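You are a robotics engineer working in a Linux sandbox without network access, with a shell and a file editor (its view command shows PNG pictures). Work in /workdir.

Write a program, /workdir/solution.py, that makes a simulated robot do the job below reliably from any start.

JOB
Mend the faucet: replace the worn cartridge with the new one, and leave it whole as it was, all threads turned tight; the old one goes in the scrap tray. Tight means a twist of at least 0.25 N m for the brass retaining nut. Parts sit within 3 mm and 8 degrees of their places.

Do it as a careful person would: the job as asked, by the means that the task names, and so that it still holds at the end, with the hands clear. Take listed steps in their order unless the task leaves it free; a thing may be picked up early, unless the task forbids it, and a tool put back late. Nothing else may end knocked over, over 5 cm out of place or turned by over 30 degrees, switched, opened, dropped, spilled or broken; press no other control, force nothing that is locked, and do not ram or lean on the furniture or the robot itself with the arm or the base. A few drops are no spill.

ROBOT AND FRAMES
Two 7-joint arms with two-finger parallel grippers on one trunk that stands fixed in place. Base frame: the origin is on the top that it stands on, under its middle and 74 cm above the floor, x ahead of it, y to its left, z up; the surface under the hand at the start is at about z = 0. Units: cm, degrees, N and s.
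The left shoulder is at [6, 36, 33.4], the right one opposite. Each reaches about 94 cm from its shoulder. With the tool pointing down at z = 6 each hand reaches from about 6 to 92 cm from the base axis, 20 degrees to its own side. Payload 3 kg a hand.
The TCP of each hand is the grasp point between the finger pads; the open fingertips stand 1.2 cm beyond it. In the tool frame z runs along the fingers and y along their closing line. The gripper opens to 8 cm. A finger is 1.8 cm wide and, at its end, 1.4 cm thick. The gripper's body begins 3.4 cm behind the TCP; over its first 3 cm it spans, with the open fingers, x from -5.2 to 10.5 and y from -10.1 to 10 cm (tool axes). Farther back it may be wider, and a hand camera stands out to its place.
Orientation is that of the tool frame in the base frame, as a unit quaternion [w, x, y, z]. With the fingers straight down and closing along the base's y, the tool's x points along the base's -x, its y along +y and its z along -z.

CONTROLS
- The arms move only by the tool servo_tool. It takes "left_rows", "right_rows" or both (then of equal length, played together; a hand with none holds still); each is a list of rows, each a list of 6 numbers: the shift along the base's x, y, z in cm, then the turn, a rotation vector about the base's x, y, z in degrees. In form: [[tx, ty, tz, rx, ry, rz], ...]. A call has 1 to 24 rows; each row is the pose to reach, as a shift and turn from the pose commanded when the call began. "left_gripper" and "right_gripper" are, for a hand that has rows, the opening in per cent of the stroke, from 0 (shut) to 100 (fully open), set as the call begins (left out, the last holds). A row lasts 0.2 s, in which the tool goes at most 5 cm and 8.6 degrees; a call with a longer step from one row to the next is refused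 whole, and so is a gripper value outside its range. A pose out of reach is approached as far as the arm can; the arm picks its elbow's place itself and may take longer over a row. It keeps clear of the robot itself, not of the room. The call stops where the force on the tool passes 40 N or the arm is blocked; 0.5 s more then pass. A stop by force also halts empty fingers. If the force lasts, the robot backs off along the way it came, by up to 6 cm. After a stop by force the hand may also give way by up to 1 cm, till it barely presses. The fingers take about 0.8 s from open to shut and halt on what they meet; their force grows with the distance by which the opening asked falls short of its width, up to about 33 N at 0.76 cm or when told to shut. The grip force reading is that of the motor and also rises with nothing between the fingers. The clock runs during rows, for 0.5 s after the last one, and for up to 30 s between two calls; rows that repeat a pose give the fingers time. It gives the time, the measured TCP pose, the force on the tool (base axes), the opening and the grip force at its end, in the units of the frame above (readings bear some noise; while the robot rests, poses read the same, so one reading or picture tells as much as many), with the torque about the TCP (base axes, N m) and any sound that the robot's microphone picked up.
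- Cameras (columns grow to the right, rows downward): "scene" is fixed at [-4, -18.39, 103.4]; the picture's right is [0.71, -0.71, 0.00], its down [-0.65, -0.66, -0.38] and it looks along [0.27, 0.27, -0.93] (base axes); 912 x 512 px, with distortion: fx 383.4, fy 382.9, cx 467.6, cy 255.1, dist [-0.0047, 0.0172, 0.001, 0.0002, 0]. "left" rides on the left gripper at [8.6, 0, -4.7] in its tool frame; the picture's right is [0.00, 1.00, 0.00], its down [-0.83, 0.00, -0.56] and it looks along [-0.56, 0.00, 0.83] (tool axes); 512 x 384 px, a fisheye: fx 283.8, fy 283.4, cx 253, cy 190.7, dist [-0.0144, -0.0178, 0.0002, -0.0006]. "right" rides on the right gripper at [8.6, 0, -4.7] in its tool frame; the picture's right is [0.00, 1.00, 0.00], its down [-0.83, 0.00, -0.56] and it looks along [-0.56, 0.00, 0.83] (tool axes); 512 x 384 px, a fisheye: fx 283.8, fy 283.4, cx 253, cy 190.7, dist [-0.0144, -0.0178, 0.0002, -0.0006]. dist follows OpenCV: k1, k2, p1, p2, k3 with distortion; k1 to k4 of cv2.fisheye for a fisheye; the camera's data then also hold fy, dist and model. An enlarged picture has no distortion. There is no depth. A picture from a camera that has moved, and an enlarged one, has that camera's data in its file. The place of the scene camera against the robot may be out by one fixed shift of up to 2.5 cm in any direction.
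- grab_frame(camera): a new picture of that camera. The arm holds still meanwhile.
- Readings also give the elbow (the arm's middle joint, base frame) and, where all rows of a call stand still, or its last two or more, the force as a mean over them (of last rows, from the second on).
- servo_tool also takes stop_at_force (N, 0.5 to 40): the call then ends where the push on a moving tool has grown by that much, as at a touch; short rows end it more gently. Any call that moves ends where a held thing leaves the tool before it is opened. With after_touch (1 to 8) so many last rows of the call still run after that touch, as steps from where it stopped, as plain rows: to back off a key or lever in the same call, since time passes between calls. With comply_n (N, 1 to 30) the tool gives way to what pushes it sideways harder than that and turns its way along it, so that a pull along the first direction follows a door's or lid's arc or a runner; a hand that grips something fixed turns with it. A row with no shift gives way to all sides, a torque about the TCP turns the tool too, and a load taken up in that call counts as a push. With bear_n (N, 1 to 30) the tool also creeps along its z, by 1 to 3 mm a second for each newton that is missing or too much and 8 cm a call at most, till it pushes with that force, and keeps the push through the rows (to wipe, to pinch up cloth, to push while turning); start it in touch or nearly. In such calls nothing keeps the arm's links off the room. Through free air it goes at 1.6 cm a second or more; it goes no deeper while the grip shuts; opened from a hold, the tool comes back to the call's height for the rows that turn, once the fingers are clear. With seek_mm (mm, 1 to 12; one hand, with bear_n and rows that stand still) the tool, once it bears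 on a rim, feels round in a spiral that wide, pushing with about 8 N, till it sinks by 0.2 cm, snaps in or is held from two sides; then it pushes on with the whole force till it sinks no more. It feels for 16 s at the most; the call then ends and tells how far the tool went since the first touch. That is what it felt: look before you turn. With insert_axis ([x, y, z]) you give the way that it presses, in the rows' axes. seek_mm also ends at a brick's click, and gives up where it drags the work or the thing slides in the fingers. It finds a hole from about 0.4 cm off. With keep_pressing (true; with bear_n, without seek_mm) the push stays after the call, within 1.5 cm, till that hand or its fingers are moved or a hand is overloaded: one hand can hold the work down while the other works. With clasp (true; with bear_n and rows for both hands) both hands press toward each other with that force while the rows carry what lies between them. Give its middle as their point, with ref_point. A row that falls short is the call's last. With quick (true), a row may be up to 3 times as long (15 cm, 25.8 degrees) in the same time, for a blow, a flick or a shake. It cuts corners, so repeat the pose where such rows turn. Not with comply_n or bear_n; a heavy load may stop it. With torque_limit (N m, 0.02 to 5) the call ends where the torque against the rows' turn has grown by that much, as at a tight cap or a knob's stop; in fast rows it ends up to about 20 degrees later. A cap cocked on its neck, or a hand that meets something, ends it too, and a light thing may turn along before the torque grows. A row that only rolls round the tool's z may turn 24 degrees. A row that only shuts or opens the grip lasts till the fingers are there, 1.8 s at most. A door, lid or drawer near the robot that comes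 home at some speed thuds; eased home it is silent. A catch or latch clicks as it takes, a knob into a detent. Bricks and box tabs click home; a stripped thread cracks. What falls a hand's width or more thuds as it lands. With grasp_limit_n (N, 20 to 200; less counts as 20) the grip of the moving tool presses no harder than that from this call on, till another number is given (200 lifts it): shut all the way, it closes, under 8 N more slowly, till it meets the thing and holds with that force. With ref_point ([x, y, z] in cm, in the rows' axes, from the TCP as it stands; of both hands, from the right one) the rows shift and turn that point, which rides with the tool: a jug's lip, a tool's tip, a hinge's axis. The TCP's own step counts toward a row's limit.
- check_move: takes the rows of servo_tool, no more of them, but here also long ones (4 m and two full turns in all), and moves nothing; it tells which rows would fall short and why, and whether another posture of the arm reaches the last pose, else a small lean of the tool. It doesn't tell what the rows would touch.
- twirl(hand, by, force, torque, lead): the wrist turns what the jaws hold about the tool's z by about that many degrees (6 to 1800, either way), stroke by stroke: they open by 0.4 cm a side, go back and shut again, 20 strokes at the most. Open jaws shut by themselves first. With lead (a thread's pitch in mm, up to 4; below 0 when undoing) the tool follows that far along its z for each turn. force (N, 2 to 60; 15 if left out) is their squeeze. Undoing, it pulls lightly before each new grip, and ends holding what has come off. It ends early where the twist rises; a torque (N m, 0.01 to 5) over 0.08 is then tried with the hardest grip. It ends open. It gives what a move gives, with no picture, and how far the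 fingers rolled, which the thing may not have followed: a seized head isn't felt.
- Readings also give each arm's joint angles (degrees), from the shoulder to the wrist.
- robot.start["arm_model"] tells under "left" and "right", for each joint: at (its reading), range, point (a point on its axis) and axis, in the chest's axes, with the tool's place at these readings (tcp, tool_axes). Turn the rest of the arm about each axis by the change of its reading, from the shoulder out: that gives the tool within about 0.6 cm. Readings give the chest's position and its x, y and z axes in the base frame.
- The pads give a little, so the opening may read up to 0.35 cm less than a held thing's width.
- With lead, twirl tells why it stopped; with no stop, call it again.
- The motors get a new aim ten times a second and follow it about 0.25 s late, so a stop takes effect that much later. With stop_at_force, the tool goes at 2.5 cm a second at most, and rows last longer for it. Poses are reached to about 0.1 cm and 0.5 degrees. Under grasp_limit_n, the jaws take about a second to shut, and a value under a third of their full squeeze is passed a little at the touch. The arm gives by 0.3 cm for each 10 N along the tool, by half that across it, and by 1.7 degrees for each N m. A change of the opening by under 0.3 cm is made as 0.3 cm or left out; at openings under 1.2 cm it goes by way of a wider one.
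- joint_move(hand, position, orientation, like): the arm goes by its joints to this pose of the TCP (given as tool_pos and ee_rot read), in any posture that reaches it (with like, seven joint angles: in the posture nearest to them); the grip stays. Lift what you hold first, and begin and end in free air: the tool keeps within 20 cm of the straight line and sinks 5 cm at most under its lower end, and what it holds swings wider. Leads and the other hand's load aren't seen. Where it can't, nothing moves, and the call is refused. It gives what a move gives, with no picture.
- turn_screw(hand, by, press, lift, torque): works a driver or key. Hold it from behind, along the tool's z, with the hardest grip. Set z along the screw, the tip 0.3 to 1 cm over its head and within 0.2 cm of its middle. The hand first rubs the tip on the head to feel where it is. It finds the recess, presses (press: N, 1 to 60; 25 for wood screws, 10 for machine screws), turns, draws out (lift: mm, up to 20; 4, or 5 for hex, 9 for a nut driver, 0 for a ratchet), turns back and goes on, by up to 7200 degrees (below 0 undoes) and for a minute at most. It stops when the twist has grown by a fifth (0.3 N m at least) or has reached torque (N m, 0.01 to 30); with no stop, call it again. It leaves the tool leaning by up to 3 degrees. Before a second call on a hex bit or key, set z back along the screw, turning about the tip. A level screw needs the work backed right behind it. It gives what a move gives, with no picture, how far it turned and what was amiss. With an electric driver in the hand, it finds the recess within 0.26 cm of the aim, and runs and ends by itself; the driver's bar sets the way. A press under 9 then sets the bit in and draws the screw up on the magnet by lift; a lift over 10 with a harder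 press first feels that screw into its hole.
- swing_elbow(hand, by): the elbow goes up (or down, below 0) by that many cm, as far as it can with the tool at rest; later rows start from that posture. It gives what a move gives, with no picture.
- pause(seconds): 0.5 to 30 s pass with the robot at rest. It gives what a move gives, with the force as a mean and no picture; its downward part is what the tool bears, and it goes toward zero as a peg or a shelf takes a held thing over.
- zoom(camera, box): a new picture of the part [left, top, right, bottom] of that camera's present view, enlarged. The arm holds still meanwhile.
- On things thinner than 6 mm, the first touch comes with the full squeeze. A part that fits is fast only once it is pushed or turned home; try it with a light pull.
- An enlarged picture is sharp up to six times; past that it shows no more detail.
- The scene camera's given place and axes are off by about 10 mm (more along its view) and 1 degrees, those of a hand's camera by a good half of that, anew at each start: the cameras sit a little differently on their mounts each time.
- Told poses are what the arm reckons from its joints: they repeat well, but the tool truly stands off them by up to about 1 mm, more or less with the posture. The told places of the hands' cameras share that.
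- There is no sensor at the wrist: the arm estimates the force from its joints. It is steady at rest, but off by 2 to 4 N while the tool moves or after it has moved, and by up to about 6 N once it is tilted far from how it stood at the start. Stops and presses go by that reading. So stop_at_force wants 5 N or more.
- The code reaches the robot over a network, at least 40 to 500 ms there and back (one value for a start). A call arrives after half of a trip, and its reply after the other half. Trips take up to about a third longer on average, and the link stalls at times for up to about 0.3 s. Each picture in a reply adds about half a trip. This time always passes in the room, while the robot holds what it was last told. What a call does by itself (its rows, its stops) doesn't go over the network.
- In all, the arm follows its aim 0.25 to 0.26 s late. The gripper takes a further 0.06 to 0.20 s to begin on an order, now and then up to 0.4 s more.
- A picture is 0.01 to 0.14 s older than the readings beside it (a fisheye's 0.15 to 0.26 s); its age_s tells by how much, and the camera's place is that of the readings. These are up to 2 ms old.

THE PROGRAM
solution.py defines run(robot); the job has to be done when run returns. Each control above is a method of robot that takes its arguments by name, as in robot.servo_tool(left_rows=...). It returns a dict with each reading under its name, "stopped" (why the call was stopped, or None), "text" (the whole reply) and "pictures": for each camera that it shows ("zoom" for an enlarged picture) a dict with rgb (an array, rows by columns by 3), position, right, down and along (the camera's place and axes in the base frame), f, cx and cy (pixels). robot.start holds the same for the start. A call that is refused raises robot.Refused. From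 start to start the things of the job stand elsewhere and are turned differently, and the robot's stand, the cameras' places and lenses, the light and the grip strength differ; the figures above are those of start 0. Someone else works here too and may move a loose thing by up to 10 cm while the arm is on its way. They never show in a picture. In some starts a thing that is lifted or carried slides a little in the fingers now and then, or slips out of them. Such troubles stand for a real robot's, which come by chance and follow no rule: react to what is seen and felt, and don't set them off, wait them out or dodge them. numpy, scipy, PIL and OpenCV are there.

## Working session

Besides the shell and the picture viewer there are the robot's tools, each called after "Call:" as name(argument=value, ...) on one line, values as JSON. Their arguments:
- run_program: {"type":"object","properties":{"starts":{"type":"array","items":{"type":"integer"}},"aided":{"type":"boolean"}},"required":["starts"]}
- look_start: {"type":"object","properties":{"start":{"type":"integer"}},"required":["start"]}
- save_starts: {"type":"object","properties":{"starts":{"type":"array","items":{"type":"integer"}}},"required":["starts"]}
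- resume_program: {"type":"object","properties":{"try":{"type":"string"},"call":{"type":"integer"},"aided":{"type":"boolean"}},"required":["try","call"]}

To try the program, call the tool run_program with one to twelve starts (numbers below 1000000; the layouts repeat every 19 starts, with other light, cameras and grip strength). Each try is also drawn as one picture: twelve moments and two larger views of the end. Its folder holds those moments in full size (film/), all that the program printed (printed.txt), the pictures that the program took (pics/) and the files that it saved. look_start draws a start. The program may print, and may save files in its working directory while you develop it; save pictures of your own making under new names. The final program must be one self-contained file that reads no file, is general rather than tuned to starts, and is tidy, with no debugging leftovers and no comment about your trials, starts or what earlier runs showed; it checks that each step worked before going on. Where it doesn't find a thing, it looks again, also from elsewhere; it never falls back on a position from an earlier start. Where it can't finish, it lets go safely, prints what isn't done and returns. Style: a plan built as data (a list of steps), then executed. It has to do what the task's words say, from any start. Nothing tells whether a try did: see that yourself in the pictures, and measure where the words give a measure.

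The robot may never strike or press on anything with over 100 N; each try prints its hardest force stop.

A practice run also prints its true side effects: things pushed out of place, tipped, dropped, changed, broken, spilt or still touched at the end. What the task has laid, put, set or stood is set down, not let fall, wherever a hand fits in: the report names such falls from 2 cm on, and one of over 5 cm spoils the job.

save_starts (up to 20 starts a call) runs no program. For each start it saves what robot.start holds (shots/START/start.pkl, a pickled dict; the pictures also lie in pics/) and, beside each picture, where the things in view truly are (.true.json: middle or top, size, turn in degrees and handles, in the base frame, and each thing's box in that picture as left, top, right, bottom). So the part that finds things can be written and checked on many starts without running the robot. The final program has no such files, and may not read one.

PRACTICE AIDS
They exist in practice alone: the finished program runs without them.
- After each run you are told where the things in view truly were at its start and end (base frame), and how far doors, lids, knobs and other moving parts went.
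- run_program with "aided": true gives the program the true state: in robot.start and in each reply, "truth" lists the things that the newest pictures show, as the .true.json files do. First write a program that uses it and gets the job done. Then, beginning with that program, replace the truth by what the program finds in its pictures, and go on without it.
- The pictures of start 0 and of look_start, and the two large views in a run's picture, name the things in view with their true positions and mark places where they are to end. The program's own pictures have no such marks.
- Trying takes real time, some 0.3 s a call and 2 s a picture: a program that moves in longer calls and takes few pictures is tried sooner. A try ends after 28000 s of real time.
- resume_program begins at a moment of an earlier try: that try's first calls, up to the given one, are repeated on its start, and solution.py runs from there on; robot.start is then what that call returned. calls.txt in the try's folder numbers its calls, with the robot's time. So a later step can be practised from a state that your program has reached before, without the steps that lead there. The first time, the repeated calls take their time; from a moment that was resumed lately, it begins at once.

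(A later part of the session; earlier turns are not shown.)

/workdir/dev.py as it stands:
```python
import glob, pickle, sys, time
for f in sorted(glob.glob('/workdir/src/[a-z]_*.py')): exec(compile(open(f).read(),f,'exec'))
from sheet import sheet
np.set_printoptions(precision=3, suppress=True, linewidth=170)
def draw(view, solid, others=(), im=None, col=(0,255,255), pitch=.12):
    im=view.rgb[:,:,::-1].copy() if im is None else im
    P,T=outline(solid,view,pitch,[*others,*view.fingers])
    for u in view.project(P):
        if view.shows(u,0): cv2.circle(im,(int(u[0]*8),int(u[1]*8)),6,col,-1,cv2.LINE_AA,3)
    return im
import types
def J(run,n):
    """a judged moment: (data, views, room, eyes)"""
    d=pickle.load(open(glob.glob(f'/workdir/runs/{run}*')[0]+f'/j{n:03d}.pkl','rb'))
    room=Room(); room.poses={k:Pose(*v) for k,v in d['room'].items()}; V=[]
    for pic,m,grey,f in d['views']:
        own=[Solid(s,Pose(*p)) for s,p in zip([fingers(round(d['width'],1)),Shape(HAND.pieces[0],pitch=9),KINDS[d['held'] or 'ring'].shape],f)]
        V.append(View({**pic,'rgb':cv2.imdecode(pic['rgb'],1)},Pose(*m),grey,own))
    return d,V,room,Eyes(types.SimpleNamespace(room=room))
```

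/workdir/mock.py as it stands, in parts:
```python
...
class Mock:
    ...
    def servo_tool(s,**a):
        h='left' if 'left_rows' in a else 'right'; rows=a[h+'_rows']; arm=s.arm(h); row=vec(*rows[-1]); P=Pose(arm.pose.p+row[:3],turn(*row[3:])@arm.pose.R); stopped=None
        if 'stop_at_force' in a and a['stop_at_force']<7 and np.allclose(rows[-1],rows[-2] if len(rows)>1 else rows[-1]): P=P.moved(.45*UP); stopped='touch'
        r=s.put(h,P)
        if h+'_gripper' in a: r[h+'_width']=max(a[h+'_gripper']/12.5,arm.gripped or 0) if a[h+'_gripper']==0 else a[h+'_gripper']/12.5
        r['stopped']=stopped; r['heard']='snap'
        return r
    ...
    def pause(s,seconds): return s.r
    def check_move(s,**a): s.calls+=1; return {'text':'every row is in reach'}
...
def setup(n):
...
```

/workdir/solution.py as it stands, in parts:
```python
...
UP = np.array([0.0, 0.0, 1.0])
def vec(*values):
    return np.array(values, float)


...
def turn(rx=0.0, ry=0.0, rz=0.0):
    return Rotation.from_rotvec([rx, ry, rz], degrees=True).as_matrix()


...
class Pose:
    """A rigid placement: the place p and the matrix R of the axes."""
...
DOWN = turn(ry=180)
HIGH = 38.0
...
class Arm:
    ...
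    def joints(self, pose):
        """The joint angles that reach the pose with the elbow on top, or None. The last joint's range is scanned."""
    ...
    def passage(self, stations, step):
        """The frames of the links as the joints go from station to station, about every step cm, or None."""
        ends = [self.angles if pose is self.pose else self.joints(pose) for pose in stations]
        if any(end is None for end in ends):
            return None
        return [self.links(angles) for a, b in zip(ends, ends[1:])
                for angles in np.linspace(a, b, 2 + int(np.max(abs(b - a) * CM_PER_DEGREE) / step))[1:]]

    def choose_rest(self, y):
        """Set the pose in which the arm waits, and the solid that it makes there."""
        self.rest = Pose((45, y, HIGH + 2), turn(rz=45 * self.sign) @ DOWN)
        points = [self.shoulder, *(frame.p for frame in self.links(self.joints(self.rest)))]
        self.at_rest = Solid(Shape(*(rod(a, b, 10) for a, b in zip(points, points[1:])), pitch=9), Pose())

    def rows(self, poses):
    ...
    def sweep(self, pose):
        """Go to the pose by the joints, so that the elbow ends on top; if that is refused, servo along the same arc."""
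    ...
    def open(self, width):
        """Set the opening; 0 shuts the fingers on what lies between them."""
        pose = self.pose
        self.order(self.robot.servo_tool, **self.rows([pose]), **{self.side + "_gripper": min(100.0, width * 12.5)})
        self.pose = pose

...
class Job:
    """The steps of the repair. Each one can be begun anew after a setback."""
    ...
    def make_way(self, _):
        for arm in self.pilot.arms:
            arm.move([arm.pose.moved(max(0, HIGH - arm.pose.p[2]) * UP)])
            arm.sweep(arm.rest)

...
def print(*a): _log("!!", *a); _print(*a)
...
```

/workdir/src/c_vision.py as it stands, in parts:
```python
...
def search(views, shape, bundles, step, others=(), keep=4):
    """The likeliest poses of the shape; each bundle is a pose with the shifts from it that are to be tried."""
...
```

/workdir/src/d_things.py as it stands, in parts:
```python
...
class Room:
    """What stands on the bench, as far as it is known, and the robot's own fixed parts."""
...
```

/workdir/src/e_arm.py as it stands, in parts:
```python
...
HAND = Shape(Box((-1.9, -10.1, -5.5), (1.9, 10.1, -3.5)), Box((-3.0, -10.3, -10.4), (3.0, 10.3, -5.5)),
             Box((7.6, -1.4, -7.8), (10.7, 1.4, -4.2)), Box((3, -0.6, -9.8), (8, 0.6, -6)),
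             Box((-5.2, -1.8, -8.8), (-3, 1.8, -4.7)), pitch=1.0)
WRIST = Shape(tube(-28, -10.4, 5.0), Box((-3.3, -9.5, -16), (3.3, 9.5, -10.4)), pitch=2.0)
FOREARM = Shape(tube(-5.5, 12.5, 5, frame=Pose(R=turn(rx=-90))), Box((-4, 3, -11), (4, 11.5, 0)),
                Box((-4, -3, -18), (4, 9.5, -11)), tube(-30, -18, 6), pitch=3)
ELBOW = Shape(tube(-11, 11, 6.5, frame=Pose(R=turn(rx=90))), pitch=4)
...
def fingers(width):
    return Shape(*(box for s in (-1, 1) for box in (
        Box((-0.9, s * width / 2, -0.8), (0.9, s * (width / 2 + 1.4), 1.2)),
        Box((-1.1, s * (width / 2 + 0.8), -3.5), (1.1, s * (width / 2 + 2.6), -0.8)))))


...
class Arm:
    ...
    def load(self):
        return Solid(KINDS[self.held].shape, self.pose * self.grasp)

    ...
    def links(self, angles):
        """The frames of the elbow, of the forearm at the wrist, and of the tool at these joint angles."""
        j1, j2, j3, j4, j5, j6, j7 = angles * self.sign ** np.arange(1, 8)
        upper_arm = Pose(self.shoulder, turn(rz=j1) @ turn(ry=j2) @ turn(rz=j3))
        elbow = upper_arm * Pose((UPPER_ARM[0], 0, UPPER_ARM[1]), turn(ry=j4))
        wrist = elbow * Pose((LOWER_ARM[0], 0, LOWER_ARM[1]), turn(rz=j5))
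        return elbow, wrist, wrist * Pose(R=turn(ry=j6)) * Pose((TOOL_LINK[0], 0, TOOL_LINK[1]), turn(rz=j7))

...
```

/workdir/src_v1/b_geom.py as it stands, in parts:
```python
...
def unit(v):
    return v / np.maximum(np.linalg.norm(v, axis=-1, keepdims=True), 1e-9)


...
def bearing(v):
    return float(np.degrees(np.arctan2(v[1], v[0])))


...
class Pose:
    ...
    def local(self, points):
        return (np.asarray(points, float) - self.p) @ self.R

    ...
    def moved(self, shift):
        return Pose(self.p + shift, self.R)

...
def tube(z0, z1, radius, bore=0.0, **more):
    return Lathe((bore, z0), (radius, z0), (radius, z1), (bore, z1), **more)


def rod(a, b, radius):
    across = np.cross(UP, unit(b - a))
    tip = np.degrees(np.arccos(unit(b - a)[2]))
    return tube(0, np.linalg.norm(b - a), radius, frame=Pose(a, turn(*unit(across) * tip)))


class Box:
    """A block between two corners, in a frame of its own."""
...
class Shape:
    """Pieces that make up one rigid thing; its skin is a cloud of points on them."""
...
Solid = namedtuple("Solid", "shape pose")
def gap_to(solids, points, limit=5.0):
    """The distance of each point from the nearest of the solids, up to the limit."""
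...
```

```bash
cd /workdir && cat > x_probe.py <<'EOF'
import pickle, random
def run(robot):
    if robot.start["time_s"] > 100:
        def show(tag, r): print(tag, r["left_tool_pos"], r["left_width"], r["left_ft_force"], r["left_wrist_torque"], r["left_joint angles"], r["stopped"], r.get("heard"), [(t["name"], t["centre"], t.get("yaw")) for t in r.get("truth", []) if "nut" in t["name"]], flush=True)
        print(robot.start["text"][:1500])
        show("pause", robot.pause(seconds=0.5))
        show("shut", robot.servo_tool(left_rows=[[0] * 6], left_gripper=0))
        r = robot.servo_tool(left_rows=[[0, 0, 0.15 * k, 0, 0, 0] for k in range(1, 11)], stop_at_force=15); show("pull15", r)
        show("look", robot.zoom(camera="left", box=[150, 150, 360, 360]) | {k: v for k, v in r.items() if k != "truth"})
        if r["stopped"]:
            r = robot.servo_tool(left_rows=[[0, 0, 0.1 * k, 0, 0, 0] for k in range(1, 11)], stop_at_force=20); show("pull20", r)
        if r["stopped"]:
            for a in (-15, 15):
                r = robot.servo_tool(left_rows=[[0, 0, 0, 0, 0, a * k / 6] for k in range(1, 7)], torque_limit=0.8); show(f"turn{a}", r)
            r = robot.servo_tool(left_rows=[[0, 0, 0.1 * k, 0, 0, 0] for k in range(1, 11)], stop_at_force=20); show("pull20", r)
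        show("look", robot.zoom(camera="left", box=[150, 150, 360, 360]) | {k: v for k, v in r.items() if k != "truth"})
        return
    rnd = random.Random(str(robot.start["left_tool_pos"]) + str(robot.start["pictures"]["scene"]["position"]))
    job = Job(robot); job.make_way(None)
    F = next(t["centre"] for t in robot.start["truth"] if t["name"] == "trim dome")
    right, left = job.pilot.arms; left.choose_rest(F[1] + 47); left.sweep(left.rest); data = []
    for arm, other, count in ((right, left, 130), (left, right, 90)):
        arm.sweep(Pose((28, 0, HIGH), turn(rz=90 * arm.sign) @ DOWN)); done = 0
        while done < count:
            kind = rnd.choice(["other"] * 6 + ["foot"] * 3 + ["own"])
            centre = {"other": other.shoulder, "own": arm.shoulder, "foot": vec(0, 0, 0)}[kind] * [1, 1, 0]
            phi = rnd.uniform(-90, 90) if kind == "foot" else -np.sign(centre[1]) * rnd.uniform(-10, 100)
            z = rnd.choice([1.5, 2.5, 6, 6.5, 10, 14, 18, 24, 30]); R = turn(rz=rnd.uniform(-180, 180)) @ DOWN @ turn(ry=rnd.choice([0, 0, 0, 0, 15, -15, 30, -30, -50]))
            line = [Pose(centre + d * turn(rz=phi)[:, 0] + z * UP, R) for d in np.arange(30, 4, -1.5)]
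            line = [p for p in line if arm.joints(p) is not None]
            if len(line) < 8 or abs(np.diff([arm.joints(p) for p in line], axis=0)).max() > 25: continue
            poses = [t for _, _, t in arm.passage([arm.pose, line[0]], 22)][:-1]
            poses = poses[::-1 - len(poses) // 7][::-1][:6] + line
            try: text = robot.check_move(**arm.rows(poses))["text"]
            except robot.Refused as e: text = "REFUSED " + str(e)
            data.append(dict(side=arm.side, kind=kind, other=other.angles, poses=[(p.p, p.R) for p in poses], first=len(poses) - len(line), text=text)); done += 1
            pickle.dump(data, open("probe.pkl", "wb"))
        arm.sweep(arm.rest)
EOF
cat src/[a-z]_*.py x_probe.py > solution.py && python3 -c "import solution"
```

```text
(no output)
```

Call:
resume_program(try="034_start30", call=179, aided=true)

```text
start 30: the program ran to its end; ended at 316 s after 5 calls; force stops 1, the hardest at 40 N; side effects: faucet nut is still touched; picture: runs/035_start30/film.png
truly, at the start (base frame, cm): cartridge middle [12.1, -3.1, 3.4], turned 128.0 degrees; faucet lever middle [19.2, 0.0, 14.8], turned -90.0 degrees; trim dome middle [22.5, 0.0, 11.9], turned -90.0 degrees; scrap tray top [22.5, 20.0, 0.4], turned -90.0 degrees; leaflet middle [54.1, 21.7, 13.3], turned -96.0 degrees; scrap tray middle [22.5, 20.0, 1.5], turned -90.0 degrees
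truly, at the end (base frame, cm): cartridge middle [12.1, -3.1, 3.4], turned 128.0 degrees; pressure ring middle [22.5, 0.0, 11.6], turned -90.0 degrees; faucet lever middle [36.4, 4.9, 1.1], turned 88.0 degrees; brass retaining nut middle [22.5, 0.0, 13.3], turned -36.0 degrees; trim dome middle [33.1, -2.5, 1.6], turned 90.0 degrees; worn cartridge middle [22.3, 0.0, 11.9], turned -90.0 degrees; scrap tray top [22.5, 20.0, 0.4], turned -90.0 degrees; scrap tray middle [22.5, 20.0, 1.5], turned -90.0 degrees; leaflet middle [54.1, 21.7, 13.3], turned -96.0 degrees
time_s: 311.3
left_tool_pos: [22.42, -0.02, 12.72]
left_ee_rot: [0.005, -0.307, 0.952, 0.003]
left_ft_force: [2.1, -4.0, -4.9]
left_wrist_torque: [0.02, 0.12, 0.12]
left_width: 5.11
left_grasp_force: 40.5
left_joint angles: [36.3, -1.2, 29.6, 157.0, -0.2, 24.3, 101.8]
left_elbow: [8.79, 28.91, 65.09]
right_tool_pos: [44.98, -46.0, 40.0]
right_ee_rot: [0.0, -0.383, 0.924, -0.002]
right_ft_force: [-1.0, -0.1, -2.0]
right_wrist_torque: [-0.04, 0.02, -0.05]
right_width: 8.0
right_grasp_force: 0.2
right_joint angles: [-14.2, -28.1, -0.1, 136.7, -0.2, 71.2, -59.2]
right_elbow: [-1.41, -34.19, 65.2]
chest position: [-0.0, 0.01, 33.39]
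chest axes: [[1.0, 0.0, 0.0], [0.0, 1.0, 0.0], [0.0, 0.0, 1.0]]
stops so far: 1, the hardest at 40 N
stopped: the force on the tool passed its limit at 40 N (the readings are from after the stop); the commanded pose is now the measured one
fingers rolled: -410.0
strokes: 3
pause [22.42, -0.02, 12.72] 5.11 [1.7, -1.6, -1.9] [-0.06, 0.08, 0.08] [36.3, -1.2, 29.5, 156.9, -0.2, 24.4, 101.8] None None []
shut [22.42, -0.02, 12.72] 5.11 [1.7, -1.6, -1.9] [-0.06, 0.14, 0.12] [36.3, -1.2, 29.5, 156.9, -0.2, 24.4, 101.8] None None []
pull15 [22.41, -0.03, 14.28] 5.11 [0.1, -1.3, -0.6] [-0.09, -0.15, 0.19] [37.0, -4.5, 29.5, 157.0, 3.5, 27.0, 99.1] None None []
look [22.41, -0.03, 14.28] 5.11 [0.1, -1.3, -0.6] [-0.09, -0.15, 0.19] [37.0, -4.5, 29.5, 157.0, 3.5, 27.0, 99.1] None None [('brass retaining nut', [22.5, 0.0, 13.3], -36.0)]
look [22.41, -0.03, 14.28] 5.11 [0.1, -1.3, -0.6] [-0.09, -0.15, 0.19] [37.0, -4.5, 29.5, 157.0, 3.5, 27.0, 99.1] None None [('brass retaining nut', [22.5, 0.0, 13.3], -36.0)]
```

Call:
run_program(starts=[0,6,12,13], aided=true)

```text
start 0: the program ran to its end; ended at 91 s after 229 calls; force stops 0; side effects: none; picture: runs/036_start0/film.png
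truly, at the start (base frame, cm): cartridge middle [8.4, -16.1, 3.4], turned -75.0 degrees; faucet lever middle [19.2, 0.0, 14.8], turned -90.0 degrees; trim dome middle [22.5, 0.0, 11.9], turned -90.0 degrees; scrap tray top [22.5, 20.0, 0.4], turned -90.0 degrees; leaflet middle [52.1, 20.3, 13.3], turned -85.0 degrees
truly, at the end (base frame, cm): cartridge middle [8.4, -16.1, 3.4], turned -75.0 degrees; faucet lever middle [19.2, 0.0, 14.8], turned -90.0 degrees; trim dome middle [22.5, 0.0, 11.9], turned -90.0 degrees; scrap tray top [22.5, 20.0, 0.4], turned -90.0 degrees; leaflet middle [52.1, 20.3, 13.3], turned -85.0 degrees

start 6: the program ran to its end; ended at 92 s after 229 calls; force stops 0; side effects: none; picture: runs/036_start6/film.png
truly, at the start (base frame, cm): cartridge middle [12.6, -16.7, 3.4], turned 4.0 degrees; faucet lever middle [19.2, 10.0, 14.8], turned -90.0 degrees; trim dome middle [22.5, 10.0, 11.9], turned -90.0 degrees; scrap tray top [22.5, 30.0, 0.4], turned -90.0 degrees; leaflet middle [46.7, 14.4, 13.3], turned -105.0 degrees
truly, at the end (base frame, cm): cartridge middle [12.6, -16.7, 3.4], turned 4.0 degrees; faucet lever middle [19.2, 10.0, 14.8], turned -90.0 degrees; trim dome middle [22.5, 10.0, 11.9], turned -90.0 degrees; scrap tray top [22.5, 30.0, 0.4], turned -90.0 degrees

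start 12: the program ran to its end; ended at 37 s after 229 calls; force stops 0; side effects: none; picture: runs/036_start12/film.png
truly, at the start (base frame, cm): cartridge middle [12.7, -12.0, 3.4], turned 134.0 degrees; faucet lever middle [19.2, -10.0, 14.8], turned -90.0 degrees; trim dome middle [22.5, -10.0, 11.9], turned -90.0 degrees; scrap tray top [22.5, 10.0, 0.4], turned -90.0 degrees; leaflet middle [55.4, 9.6, 13.3], turned -97.0 degrees
truly, at the end (base frame, cm): cartridge middle [12.7, -12.0, 3.4], turned 134.0 degrees; faucet lever middle [19.2, -10.0, 14.8], turned -90.0 degrees; trim dome middle [22.5, -10.0, 11.9], turned -90.0 degrees; scrap tray top [22.5, 10.0, 0.4], turned -90.0 degrees; leaflet middle [55.4, 9.6, 13.3], turned -97.0 degrees

start 13: the program ran to its end; ended at 118 s after 229 calls; force stops 0; side effects: none; picture: runs/036_start13/film.png
truly, at the start (base frame, cm): cartridge middle [11.4, -11.3, 3.4], turned -44.0 degrees; faucet lever middle [14.2, 5.0, 14.8], turned -90.0 degrees; trim dome middle [17.5, 5.0, 11.9], turned -90.0 degrees; scrap tray top [17.5, 25.0, 0.4], turned -90.0 degrees; leaflet middle [46.4, 12.3, 13.3], turned -106.0 degrees
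truly, at the end (base frame, cm): cartridge middle [11.4, -11.3, 3.4], turned -44.0 degrees; faucet lever middle [14.2, 5.0, 14.8], turned -90.0 degrees; trim dome middle [17.5, 5.0, 11.9], turned -90.0 degrees; scrap tray top [17.5, 25.0, 0.4], turned -90.0 degrees
```

```bash
cd /workdir && cat > t_probe.py <<'EOF'
from mock import *
import re, collections
rob,job=setup(0); right,left=job.pilot.arms
D=[d for f in sorted(glob.glob('runs/036*/probe.pkl')) for d in pickle.load(open(f,'rb'))]
rows=[]
for d in D:
    arm=right if d['side']=='right' else left; other=left if arm is right else right
    m=re.search(r'fall short: row ([\d, ]+).*?\(row (\d+): ([^;]*); short by ([\d.]+) cm and ([\d.]+)',d['text'])
    P=[Pose(*p) for p in d['poses']]
    if m:
        k=int(m[2])-1; d['why']=m[3]; d['k']=k; d['short']=(float(m[4]),float(m[5]))
    else: d['why']=d['text'][:40]; d['k']=None
    d['P']=P; d['arm']=arm
print(collections.Counter((d['kind'],d['why'],d['k'] is not None and d['k']>d['first']) for d in D))
if __name__=='__main__':
  for kind in ('other','foot','own'):
    print(kind); n=0
    for d in D:
        if d['kind']!=kind or d['k'] is None or d['k']<=d['first']: continue
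        arm=d['arm']; other=left if arm is right else right; p=d['P'][d['k']]; step=unit(p.p-d['P'][d['k']-1].p); p=p.moved(-step*min(d['short'][0],1.5))
        q=arm.joints(p)
        if q is None: continue
        e,w,t=arm.links(q); c={'other':other.shoulder,'own':arm.shoulder,'foot':vec(0,0,0)}[kind]
        parts=dict(fing=p(fingers(8.0).skin),hand=p(HAND.skin),wrist=p(WRIST.skin),fore=w(FOREARM.skin*[1,arm.sign,1]))
        s=[]
        for k,pts in parts.items():
            r=np.linalg.norm((pts-c)[:,:2],axis=1); ok=pts[:,2]<46
            if ok.any(): i=np.argmin(np.where(ok,r,99)); s.append((r[i],k,pts[i,2],bearing(pts[i]-c),p.local(pts[i])))
        r,k,z,b,loc=min(s,key=lambda x:x[0]); n+=1
        if n<=(45 if kind=='other' else 30): print(d['side'][0],d['why'][19:31],f"z{p.p[2]:.0f} l{180-p.lean:.0f} short{d['short']} r{r:.1f} {k} z{z:.0f} b{b:.0f}",loc.round(0))
EOF
python3 t_probe.py
```

```text
Counter({('other', 'the arm would meet the other arm', True): 323, ('other', "the arm would meet the robot's body", True): 192, ('foot', "the arm would meet the robot's body", True): 120, ('foot', 'the arm would meet the other arm', False): 68, ('other', 'the arm would meet the other arm', False): 53, ('other', "the arm would meet the robot's body", False): 50, ('foot', 'every row is in reach', False): 37, ('foot', "the arm would meet the robot's body", False): 17, ('own', 'every row is in reach', False): 9, ('own', "the arm would meet the robot's body", True): 6, ('foot', 'joint 4 at its end (1 is at the shoulder)', False): 2, ('foot', 'the arm would meet the other arm', True): 2, ('own', "the arm would meet the robot's body", False): 1})
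other
r the robot's  z2 l15 short(0.6, 0.0) r6.6 wrist z27 b-52 [ -5.   1. -28.]
r the other ar z2 l30 short(1.1, 0.0) r6.1 fore z26 b-25 [  5.  14. -26.]
r the other ar z10 l15 short(1.5, 0.0) r7.8 fore z35 b-12 [  3.  14. -26.]
r the other ar z10 l15 short(1.5, 0.0) r6.3 fore z29 b-12 [-14.  -5. -16.]
r the other ar z14 l0 short(0.7, 0.0) r6.9 hand z24 b-30 [ -0.  10. -10.]
r the robot's  z2 l0 short(1.7, 0.0) r9.1 hand z12 b-59 [ -3.  10. -10.]
r the other ar z24 l0 short(1.5, 0.0) r6.0 fore z44 b-62 [ -9.   9. -20.]
r the other ar z2 l15 short(0.7, 0.0) r6.2 fore z21 b-42 [-12.   8. -16.]
r the other ar z18 l0 short(0.9, 0.0) r11.2 hand z28 b-59 [  3. -10. -10.]
r the robot's  z6 l0 short(0.7, 0.0) r9.6 hand z16 b-28 [ -3. -10. -10.]
r the other ar z24 l30 short(1.3, 0.0) r11.0 hand z31 b-34 [-5. -2. -5.]
r the robot's  z2 l0 short(1.2, 0.0) r8.5 fore z23 b-33 [  3.  13. -21.]
r the other ar z18 l0 short(1.5, 0.0) r7.8 hand z28 b-1 [ -3. -10. -10.]
r the robot's  z2 l0 short(1.0, 0.0) r6.9 fore z19 b-12 [  1.  14. -17.]
r the other ar z24 l0 short(1.7, 0.0) r12.9 wrist z40 b-34 [  3.   9. -16.]
r the other ar z18 l0 short(1.7, 0.0) r13.4 wrist z34 b-109 [ -3.  10. -16.]
r the robot's  z2 l0 short(0.7, 0.0) r8.3 fore z22 b-73 [ -4.  13. -21.]
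r the other ar z24 l0 short(1.5, 0.0) r14.1 hand z34 b-74 [ -3. -10. -10.]
r the other ar z14 l30 short(0.5, 0.0) r7.2 wrist z26 b-6 [  3.  10. -16.]
r the other ar z14 l0 short(1.5, 0.0) r7.7 fore z36 b-40 [ -8.  10. -22.]
r the other ar z14 l30 short(0.5, 0.0) r7.8 hand z22 b-55 [-0. 10. -8.]
r the robot's  z10 l0 short(0.9, 0.0) r9.9 hand z20 b-73 [  3. -10. -10.]
r the robot's  z2 l30 short(1.6, 0.0) r8.4 wrist z14 b-60 [  3. -10. -16.]
r the other ar z6 l30 short(1.6, 0.0) r8.0 wrist z29 b-42 [ -3.  -4. -28.]
r the robot's  z2 l0 short(1.7, 0.0) r10.1 hand z10 b-13 [11. -1. -8.]
r the other ar z24 l15 short(1.5, 0.0) r9.0 wrist z44 b-37 [ -5.   1. -22.]
r the robot's  z2 l15 short(1.0, 0.0) r6.1 fore z20 b-38 [ -9. -10. -20.]
r the other ar z24 l50 short(0.7, 0.0) r7.3 fing z24 b-24 [-1. -5.  1.]
r the other ar z24 l0 short(0.5, 0.0) r12.0 hand z34 b-105 [ -3.  10. -10.]
r the robot's  z2 l0 short(0.8, 0.0) r9.2 fore z22 b-50 [ -8. -10. -21.]
r the robot's  z6 l0 short(0.8, 0.0) r9.6 hand z17 b-39 [ -3. -10. -10.]
r the robot's  z6 l15 short(1.4, 0.0) r6.1 fore z25 b-25 [ 14.   6. -16.]
r the robot's  z6 l50 short(0.7, 0.0) r10.5 fing z6 b-67 [-1.  5.  1.]
r the other ar z14 l0 short(1.5, 0.0) r7.4 fore z36 b-36 [ -6. -12. -22.]
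r the other ar z30 l0 short(0.6, 0.0) r12.4 hand z40 b-53 [ -3. -10. -10.]
r the robot's  z2 l0 short(0.8, 0.0) r9.5 fore z22 b-88 [-13.   1. -21.]
r the robot's  z10 l0 short(0.7, 0.0) r9.7 hand z18 b-58 [11.  1. -8.]
r the other ar z24 l0 short(1.2, 0.0) r8.2 fore z44 b-52 [ 13.   3. -20.]
r the other ar z30 l30 short(1.0, 0.0) r8.7 hand z39 b-40 [11. -1. -4.]
r the other ar z2 l15 short(0.8, 0.0) r8.3 wrist z28 b-58 [ -5.   1. -28.]
r the robot's  z18 l0 short(0.7, 0.0) r19.5 wrist z34 b-103 [ -3.  10. -16.]
r the robot's  z6 l0 short(0.7, 0.0) r9.5 hand z16 b-27 [ -3.  10. -10.]
r the robot's  z2 l15 short(0.9, 0.0) r9.1 fore z26 b-80 [-13.  -1. -20.]
r the other ar z10 l30 short(1.5, 0.0) r8.2 fore z30 b-41 [ -2.  13. -24.]
r the other ar z18 l0 short(1.4, 0.0) r7.9 hand z26 b-46 [11.  1. -8.]
foot
r the robot's  z30 l15 short(1.7, 0.0) r0.5 wrist z43 b165 [  3.  -4. -14.]
r the robot's  z6 l0 short(0.8, 0.0) r0.3 fore z33 b154 [ -3. -13. -27.]
r the robot's  z24 l30 short(1.3, 0.0) r0.6 wrist z36 b-141 [ -3.  -9. -16.]
r the robot's  z10 l15 short(0.8, 0.0) r0.2 wrist z21 b44 [  3.   2. -12.]
r the robot's  z18 l30 short(1.2, 0.0) r0.4 wrist z29 b-10 [  3.  -6. -14.]
r the robot's  z10 l15 short(0.8, 0.0) r0.3 wrist z21 b-143 [ -2.   4. -12.]
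r the robot's  z2 l0 short(1.3, 0.0) r3.3 hand z11 b-16 [-5.  2. -9.]
r the robot's  z18 l0 short(0.4, 0.0) r0.2 hand z28 b-81 [ -1.  -9. -10.]
r the robot's  z2 l0 short(0.8, 0.0) r0.7 fore z25 b-2 [  7.   4. -24.]
r the robot's  z2 l30 short(0.6, 0.0) r4.3 fore z24 b-29 [-12.   6. -19.]
r the robot's  z30 l15 short(1.1, 0.0) r0.1 hand z35 b-84 [-3. -3. -5.]
r the robot's  z10 l0 short(1.5, 0.0) r0.4 fore z29 b-120 [  4.  10. -19.]
r the robot's  z24 l0 short(1.7, 0.0) r0.4 hand z32 b-160 [ 3.  7. -8.]
r the robot's  z18 l15 short(0.7, 0.0) r0.2 hand z28 b162 [ -1.   7. -10.]
r the robot's  z14 l0 short(1.2, 0.0) r0.1 hand z20 b-173 [ -2. -10.  -6.]
r the robot's  z2 l0 short(1.1, 0.0) r0.1 fore z26 b119 [  9.  -5. -24.]
r the robot's  z2 l0 short(1.7, 0.0) r0.4 fore z20 b23 [  6.   6. -18.]
l the robot's  z30 l0 short(1.2, 0.0) r0.4 hand z38 b-6 [ 3.  4. -8.]
l the other ar z24 l30 short(0.7, 0.0) r17.6 hand z33 b-54 [11.  1. -4.]
l the robot's  z24 l30 short(1.1, 0.0) r0.0 hand z28 b-139 [-2. -9. -5.]
l the robot's  z2 l30 short(1.2, 0.0) r1.5 hand z10 b-55 [10.  1. -4.]
l the robot's  z6 l0 short(0.7, 0.0) r1.7 wrist z19 b-16 [ -3.   8. -12.]
l the robot's  z18 l30 short(0.6, 0.0) r0.7 fore z39 b83 [-13.   4. -17.]
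l the robot's  z14 l0 short(1.0, 0.0) r0.4 hand z20 b176 [-3. -8. -6.]
r the robot's  z2 l0 short(1.0, 0.0) r0.1 fore z21 b156 [ -9.   0. -18.]
r the robot's  z24 l0 short(1.2, 0.0) r0.3 hand z32 b76 [-3. -6. -8.]
r the robot's  z6 l30 short(1.7, 0.0) r0.1 wrist z17 b128 [ -3.   4. -14.]
r the robot's  z6 l0 short(1.4, 0.0) r0.2 fore z22 b-56 [ -2.  13. -16.]
r the robot's  z6 l30 short(1.2, 0.0) r0.5 fore z33 b126 [-17. -10. -21.]
r the robot's  z2 l15 short(1.4, 0.0) r0.5 fore z30 b-13 [ 10.  11. -26.]
own
r the robot's  z2 l50 short(0.7, 0.0) r9.6 fing z2 b62 [-1.  5.  1.]
l the robot's  z30 l50 short(0.8, 0.0) r7.5 fing z30 b-97 [-1.  4.  1.]
l the robot's  z6 l50 short(0.5, 0.0) r9.8 hand z10 b-67 [-2. 10. -4.]
l the robot's  z2 l50 short(0.6, 0.0) r8.8 fing z2 b18 [-1. -5.  1.]
l the robot's  z2 l50 short(0.9, 0.0) r9.8 hand z5 b-46 [ -2. -10.  -3.]
l the robot's  z2 l0 short(1.5, 0.0) r9.2 hand z13 b-75 [ -3.  10. -10.]
```

```bash
cd /workdir && cat > t_probe2.py <<'EOF'
from t_probe import *
def other_model(other,q,R1=7.8,H=14.5,R2=9):
    e,w,t=other.links(q); ax=turn(rz=q[0])[:,1]
    pts=[other.shoulder,e.p,w.p,t.p]
    return Solid(Shape(rod(other.shoulder-H*ax+[0,0,1e-3],other.shoulder+H*ax,R1),*(rod(a,b,R2) for a,b in zip(pts,pts[1:])),pitch=9),Pose())
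def base_model(R0=9.6,Z=21,R1=7.8):
    base=Shape(Box((-15,-9,0),(7.2,9,2.5)),tube(0,Z,R0),tube(Z,40,R1),pitch=3)
    return [Solid(base,Pose((6,y,0))) for y in (-36,36)]
S=[]
for d in D:
    if d['k'] is None or d['k']<=d['first']: continue
    arm=d['arm']; other=left if arm is right else right; p=d['P'][d['k']]; step=unit(p.p-d['P'][d['k']-1].p); p=p.moved(-step*min(d['short'][0]-.3,1.5))
    q=arm.joints(p)
    if q is None: continue
    e,w,t=arm.links(q)
    S.append((d,other,dict(fing=p(fingers(8.0).skin),hand=p(HAND.skin),wrist=p(WRIST.skin),fore=w(FOREARM.skin*[1,arm.sign,1]),elb=e(ELBOW.skin))))
def ev(tag,fn):
    out=collections.defaultdict(list)
    for d,other,parts in S:
        sol=fn(other,d['other']); g={k:gap_to(sol,v,8).min() for k,v in parts.items()}; k=min(g,key=g.get)
        out[d['kind'],d['why'][19:28],k].append(g[k])
    print(tag)
    for k,v in sorted(out.items()): 
        if len(v)>2: print('  ',k,len(v),np.percentile(v,[0,10,50,90,97,100]).round(1))
R=Room()
def old(other,q):
    pts=[other.shoulder,*(f.p for f in other.links(q))]
    return R.fixed+[Solid(Shape(*(rod(a,b,10) for a,b in zip(pts,pts[1:])),pitch=9),Pose())]
if __name__=='__main__':
    ev('old',old)
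    ev('new',lambda o,q:R.fixed[:2]+base_model()+[other_model(o,q)])
EOF
python3 t_probe2.py | tail -n +2
```

```text
old
   ('foot', 'the robot', 'fing') 19 [-1.3 -1.3 -1.2  0.1  0.2  0.3]
   ('foot', 'the robot', 'fore') 26 [-2.  -2.  -1.7 -1.2 -1.  -0.8]
   ('foot', 'the robot', 'hand') 56 [-1.9 -1.6 -1.2 -0.7 -0.4 -0.3]
   ('foot', 'the robot', 'wrist') 19 [-2.1 -2.  -1.7 -1.2 -1.1 -1.1]
   ('other', 'the other', 'fing') 5 [-0.  -0.   0.3  3.6  4.1  4.4]
   ('other', 'the other', 'fore') 148 [-7.9 -2.7 -1.   2.4  3.1  4.3]
   ('other', 'the other', 'hand') 84 [-3.  -1.6  2.2  4.2  4.5  4.9]
   ('other', 'the other', 'wrist') 86 [-6.  -1.8  1.2  3.   3.6  3.8]
   ('other', 'the robot', 'fing') 23 [-0.4 -0.   1.9  3.   3.1  3.2]
   ('other', 'the robot', 'fore') 89 [-4.9 -1.8  0.1  1.6  2.4  2.4]
   ('other', 'the robot', 'hand') 66 [-0.8  1.8  2.4  3.1  3.2  3.2]
   ('other', 'the robot', 'wrist') 14 [-2.5 -1.9  0.   1.5  2.2  2.6]
   ('own', 'the robot', 'fing') 5 [-0.5 -0.2  0.9  2.   2.3  2.4]
new
   ('foot', 'the robot', 'fing') 18 [-1.3 -1.3 -1.3 -0.2  0.2  0.3]
   ('foot', 'the robot', 'fore') 26 [-2.  -2.  -1.7 -1.2 -1.  -0.8]
   ('foot', 'the robot', 'hand') 57 [-1.9 -1.6 -1.2 -0.6 -0.3 -0. ]
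   ('foot', 'the robot', 'wrist') 19 [-2.1 -2.  -1.7 -1.2 -1.1 -1.1]
   ('other', 'the other', 'fing') 7 [-2.9 -2.7 -1.7  1.3  2.4  2.9]
   ('other', 'the other', 'fore') 133 [-6.9 -5.3 -2.7  0.1  2.3  3.1]
   ('other', 'the other', 'hand') 95 [-4.2 -2.9 -1.3  2.1  4.1  4.6]
   ('other', 'the other', 'wrist') 88 [-5.1 -3.7 -2.2  0.   2.   2.6]
   ('other', 'the robot', 'fing') 8 [-0.6 -0.5  0.5  0.6  0.6  0.6]
   ('other', 'the robot', 'fore') 107 [-5.9 -4.7 -2.2 -0.4  0.1  0.6]
   ('other', 'the robot', 'hand') 42 [-3.3 -0.7 -0.2  0.5  0.6  0.8]
   ('other', 'the robot', 'wrist') 35 [-3.5 -2.4 -1.  -0.   0.4  0.4]
   ('own', 'the robot', 'fing') 3 [-1.  -0.9 -0.5 -0.5 -0.5 -0.5]
   ('own', 'the robot', 'hand') 3 [-0.6 -0.5 -0.1 -0.1 -0.1 -0.1]
```

```bash
cd /workdir && for s in 29 31 23; do echo == $s; grep -B6 -A14 "slipped" runs/034_start$s/log.txt | cut -c1-175 | sed 's/stopped in row.*the held/the held/' | grep -v "sup 0.[0-4]" | head -44; done
```

```text
== 29
[310 1133s]   j040 new cartridge: [22.52  0.06  8.3 ] y-2.9 l1.3 sup 0.89 err [ 0.11  0.04 -0.2 ] yaw -2
[310 1133s] STEP 11 put on the ring
[312 1137s]  plan ring (2 calls): left w3.6 pick [37.98 24.97  1.43] y-31 l0 -> [22.5  -0.06 12.52] y-166 l0
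[318 1147s]   j041 ring: [37.93 24.97  0.01] y134.1 l0.0 sup 0.88 err [0.02 0.08 0.01] yaw -1
[321 1154s]    servo_tool left p=[37.87, 24.98, 1.43] F=[-0.9, 0.8, 1.8] Tz=0.17 w=3.58   
[323 1158s]    servo_tool left p=[37.82, 25.0, 5.45] F=[-0.9, 0.3, -0.9] Tz=-0.07 w=0.0 the held thing left the tool; the commanded pose is now t
[323 1158s] !! put on the ring: the ring slipped out of the fingers
[330 1169s]   j042 ring: [37.72 24.6  -0.34] y-1.2 l16.9 sup 0.94 err [-0.09 -0.27 -0.37] yaw -132
[343 1193s]   j044 ring: [38.03 24.91 -0.17] y-0.1 l4.1 sup 0.84 err [ 0.1  -0.09 -0.17] yaw -131
[343 1194s]   j046 ring: [37.97 24.92 -0.14] y1.1 l1.0 sup 0.69 err [ 0.08 -0.08 -0.14] yaw -130
[343 1196s]  plan ring (0 calls): None
[343 1205s]  plan ring (0 calls): None
[343 1211s]  plan ring (0 calls): None
[343 1211s] !! put on the ring: no hand can move the ring
[343 1212s]  plan ring (0 calls): None
[343 1224s]  plan ring (0 calls): None
[343 1227s]  plan ring (0 calls): None
[343 1227s] !! put on the ring: no hand can move the ring
[343 1227s] STEP 16 take the hands away
== 31
[262 976s]   j033 tray: [22.1  10.88  0.01] y175.3 l0.2 sup 0.51 err [-0.41  0.88  0.01] yaw 175
[262 976s] STEP 10 put in the new cartridge
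[266 990s]  plan new cartridge (4 calls): left w1.0 pick [ 12.62 -12.21   6.15] y134 l15 -> [22.43 -9.99 14.78] y-90 l15
[272 1000s]   j034 new cartridge: [ 12.57 -12.18  -0.14] y-136.9 l0.3 sup 0.90 err [ 0.02  0.04 -0.14] yaw -1
[275 1006s]    servo_tool left p=[12.54, -12.14, 6.07] F=[0.4, -1.9, 0.7] Tz=0.29 w=0.97   
[277 1013s]    servo_tool left p=[12.51, -12.15, 10.07] F=[0.8, -0.2, -0.4] Tz=0.01 w=0.0 the held thing left the tool; the commanded pose is now
[277 1013s] !! put in the new cartridge: the new cartridge slipped out of the fingers
[284 1024s]   j036 new cartridge: [ 10.23 -11.79   1.53] y98.8 l90.3 sup 0.73 err [-0.01 -0.24 -0.19] yaw -90
[285 1027s]     check: left hand would fall short: row 2 (row 2: the arm would meet the other arm; short by 0.8 cm and 11.0 degrees; another posture of the arm reaches the las
[286 1030s]     check: left hand would fall short: row 5 (row 5: the arm would meet the other arm; short by 3.9 cm and 0.0 degrees; no clear posture reaches the last pose from
[298 1062s]   j038 new cartridge: [ 10.22 -11.87   1.69] y-46.7 l92.2 sup 0.62 err [-0.04 -0.16 -0.15] yaw 124
[298 1062s]  plan new cartridge (0 calls): None
[298 1063s]  plan new cartridge (0 calls): None
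[298 1064s]  plan new cartridge (0 calls): None
[298 1064s] !! put in the new cartridge: no hand can move the new cartridge
[298 1064s]  plan new cartridge (0 calls): None
[298 1065s]  plan new cartridge (0 calls): None
[298 1066s]  plan new cartridge (0 calls): None
[298 1066s] !! put in the new cartridge: no hand can move the new cartridge
== 23
[260 1044s]     check: left hand would fall short: row 8 (row 8: the arm would meet the other arm; short by 1.3 cm and 0.0 degrees; another posture of the arm reaches the last
[261 1048s]     check: left hand would fall short: row 6, 7 (row 6: the arm would meet the other arm; short by 5.2 cm and 0.0 degrees; another posture of the arm reaches the l
[263 1052s]  plan new cartridge (7 calls): left w2.3 pick [ 20.42 -18.1    3.93] y5 l0 -> [22.51  0.04 12.51] y119 l0
[269 1066s]   j033 new cartridge: [ 20.47 -18.14  -0.09] y-114.1 l0.5 sup 0.69 err [-0.07 -0.04 -0.09] yaw 1
[272 1072s]    servo_tool left p=[20.61, -18.05, 3.91] F=[1.6, -1.8, 1.2] Tz=-0.21 w=2.28   
[274 1078s]    servo_tool left p=[20.59, -18.1, 8.04] F=[2.1, 0.2, 3.9] Tz=-0.19 w=0.0 the held thing left the tool; the commanded pose is now th
[274 1078s] !! put in the new cartridge: the new cartridge slipped out of the fingers
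[277 1083s]     check: left hand would fall short: row 3, 4 (row 3: the arm would meet the other arm; short by 1.6 cm and 12.0 degrees; no clear posture reaches the last pose 
[278 1084s]     check: left hand would fall short: row 2 (row 2: the arm would meet the other arm; short by 5.1 cm and 17.0 degrees; another posture of the arm reaches the las
[282 1095s]   j034 new cartridge: [ 20.44 -18.31  -0.08] y91.5 l1.8 sup 0.84 err [-0.07 -0.4  -0.07] yaw 175
[290 1112s]   j036 new cartridge: [ 20.43 -18.23  -0.1 ] y-83.3 l0.5 sup 0.89 err [-0.07 -0.02 -0.1 ] yaw -0
[290 1115s]   j038 new cartridge: [ 20.44 -18.23  -0.08] y-83.4 l0.4 sup 0.85 err [-0.07 -0.02 -0.08] yaw -0
[292 1122s]  plan new cartridge (2 calls): left w1.0 pick [ 20.47 -18.2    6.21] y-173 l15 -> [22.51  0.04 14.79] y-91 l15
[298 1131s]   j039 new cartridge: [ 20.46 -18.22  -0.08] y-83.7 l0.4 sup 0.89 err [-0.04 -0.01 -0.08] yaw -1
[301 1138s]    servo_tool left p=[20.46, -18.19, 6.1] F=[0.4, -0.3, 0.7] Tz=-0.21 w=0.97   
[309 1163s]   j040 new cartridge: [22.41 -0.02 12.46] y-1.5 l1.0 sup 0.94 err [-0.07 -0.16 -0.24] yaw -2
[309 1163s]   j041 barrel: [22.41 -0.04  0.  ] y-0.5 l0.0 sup 0.78 
[312 1170s]   j042 new cartridge: [22.41 -0.03 12.18] y-0.6 l0.0 sup 0.93 err [-0.08 -0.13 -0.22] yaw -2
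[312 1171s]   j043 barrel: [22.4  -0.02  0.  ] y-0.5 l0.1 sup 0.83 
--
[406 1598s]   j070 nut: [22.37 -0.02  9.92] y11.0 l0.8 sup 0.97 err [-0.11 -0.01 -0.03] yaw -150
[406 1598s] STEP 14 snap on the dome
[408 1602s]  plan dome (2 calls): left w6.0 pick [33.05 -5.01  1.8 ] y179 l0 -> [22.51  0.04 12.2 ] y-1 l0
[414 1614s]   j071 dome: [33.07 -4.98 -0.  ] y179.5 l0.0 sup 0.80 err [-0.03  0.02 -0.05] yaw -18
[417 1623s]    servo_tool left p=[33.1, -4.93, 1.82] F=[1.7, -0.5, 2.3] Tz=-0.15 w=5.81   
[419 1629s]    servo_tool left p=[33.1, -4.95, 6.86] F=[1.0, 0.6, 1.4] Tz=-0.15 w=3.7 the held thing left the tool; the commanded pose is now the
[419 1629s] !! snap on the dome: the dome slipped out of the fingers
[426 1640s]   j072 dome: [32.68 -4.99 -0.57] y0.0 l0.7 sup 0.86 err [-0.39 -0.19 -0.62] yaw 163
[426 1641s]   j073 dome: [18.67 -0.37  5.07] y-0.0 l179.5 sup 0.61 err [-14.41   4.44   1.92] yaw 163
[426 1642s]   j074 dome: [33.51 -4.23  2.96] y100.3 l89.4 sup 0.54 err [1.93 0.85 1.38] yaw -97
[435 1658s]   j075 dome: [32.96 -4.83 -0.03] y-0.1 l0.6 sup 0.84 err [-0.12 -0.03 -0.08] yaw 163
[435 1659s]   j078 dome: [32.97 -4.83 -0.02] y-0.3 l0.3 sup 0.76 err [-0.12 -0.03 -0.07] yaw 163
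[437 1662s]  plan dome (2 calls): left w6.0 pick [32.98 -4.83  1.78] y180 l0 -> [22.51  0.04 12.2 ] y179 l0
[444 1676s]   j079 dome: [33.04 -4.85 -0.02] y-0.6 l0.3 sup 0.79 err [-0.04 -0.05 -0.07] yaw 162
[447 1683s]    servo_tool left p=[33.07, -4.79, 1.71] F=[0.5, -1.1, 1.7] Tz=-0.17 w=5.83   
[455 1703s]   j080 dome: [22.54 -0.02 14.4 ] y-0.6 l2.1 sup 0.78 err [-0.01 -0.01 -0.05] yaw 162
[455 1703s]   j081 dome: [22.48 -0.01 14.41] y-0.7 l0.1 sup 0.50 err [-0.02 -0.01 -0.04] yaw 162
[455 1703s]   j082 nut: [22.44 -0.04  9.92] y10.9 l0.6 sup 0.80 err [-0.05 -0.04 -0.03] yaw -150
[458 1710s]   j083 dome: [22.4   0.03 14.11] y-0.6 l0.8 sup 0.78 err [-0.09 -0.08 -0.14] yaw 162
```

```bash
cd /workdir && cat > t_probe3.py <<'EOF'
from t_probe2 import *
from scipy.optimize import minimize
# capsules fixed in the other arm's links; per-part slack of my own (conservative) body model
def seg(P,a,b):
    s=np.clip((P-a)@(b-a)/((b-a)@(b-a)),0,1); return np.linalg.norm(P-a-s[:,None]*(b-a),axis=1)
T=[]
for d,other,parts in S:
    if d['kind']!='other': continue
    q=d['other']; f=Pose(other.shoulder,turn(rz=q[0])); e,w,t=other.links(q)
    T.append((d['side'],{k:f.local(v) for k,v in parts.items() if k!='elb'},f.local(e.p),d['why']))
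def gaps(x,side):
    out=[]
    for s,parts,e,why in T:
        if s!=side: continue
        best=(99,)
        for k,P in parts.items():
            P=P[np.hypot(P[:,0],P[:,1])<26]
            if not len(P): continue
            g=dict(low=seg(P,vec(0,0,-40),vec(0,0,x[0]))-x[1],col=seg(P,vec(0,0,-20),vec(0,0,0))-x[2],house=seg(P,vec(0,-x[3],0),vec(0,x[3],0))-x[4],up=seg(P,vec(0,0,0),e*x[6])-x[5])
            for n,v in g.items(): best=min(best,(v.min()+{'fore':x[7],'wrist':x[8]}.get(k,0),k,n))
        out.append(best)
    return out
for side in ('right','left'):
    x=vec(-18,9.6,7.8,7,8,8,.7,1.5,1)
    r=minimize(lambda x:np.mean([np.log1p(g[0]**2) for g in gaps(x,side)]),x,method='Powell',options=dict(maxfev=500,xtol=.05,ftol=.01))
    G=gaps(r.x,side); print(side,r.x.round(1),np.percentile([g[0] for g in G],[0,10,50,90,97,100]).round(1))
    o=collections.defaultdict(list)
    for g in G: o[g[1:]].append(g[0])
    for k,v in sorted(o.items()): print('   ',k,len(v),np.percentile(v,[0,10,50,90,100]).round(1))
EOF
time python3 t_probe3.py | tail -n +2
```

```text
right [-21.8   9.7   4.7   4.3  10.1   6.3   0.7   3.2   2.1] [-4.3 -1.6  0.   2.2  3.   6.9]
    ('fing', 'house') 2 [-0.5 -0.4 -0.1  0.3  0.4]
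    ('fing', 'low') 11 [-0.9 -0.7 -0.2  0.5  0.7]
    ('fore', 'house') 44 [-3.4 -2.2 -0.   1.6  2.6]
    ('hand', 'house') 99 [-4.3 -2.7 -0.   2.8  6.9]
    ('hand', 'low') 100 [-2.3 -0.7  0.1  0.7  2.8]
    ('wrist', 'house') 45 [-3.9 -1.3  0.3  2.7  4.5]
    ('wrist', 'low') 1 [-0. -0. -0. -0. -0.]
    ('wrist', 'up') 1 [-0.2 -0.2 -0.2 -0.2 -0.2]
left [-21.9   9.7   5.3   9.3   5.4   5.3   0.7   3.1   0.7] [-2.9 -0.9  0.   0.8  1.7 11.9]
    ('fing', 'low') 3 [-0.6 -0.4  0.4  0.8  0.8]
    ('fore', 'house') 39 [-1.1 -1.   0.2  1.1  2.3]
    ('fore', 'up') 1 [-0. -0. -0. -0. -0.]
    ('hand', 'col') 2 [-0.4 -0.4 -0.1  0.1  0.2]
    ('hand', 'house') 38 [-1.9 -0.9 -0.   0.7  6.6]
    ('hand', 'low') 83 [-1.3 -0.6  0.   0.6  3.4]
    ('wrist', 'col') 3 [-0.1 -0.1  0.1  0.6  0.8]
    ('wrist', 'house') 39 [-2.9 -1.3 -0.   0.8 11.9]
    ('wrist', 'low') 4 [-0.8 -0.8  0.1  1.1  1.1]
real	1m34.549s
user	1m34.598s
sys	0m0.128s
```

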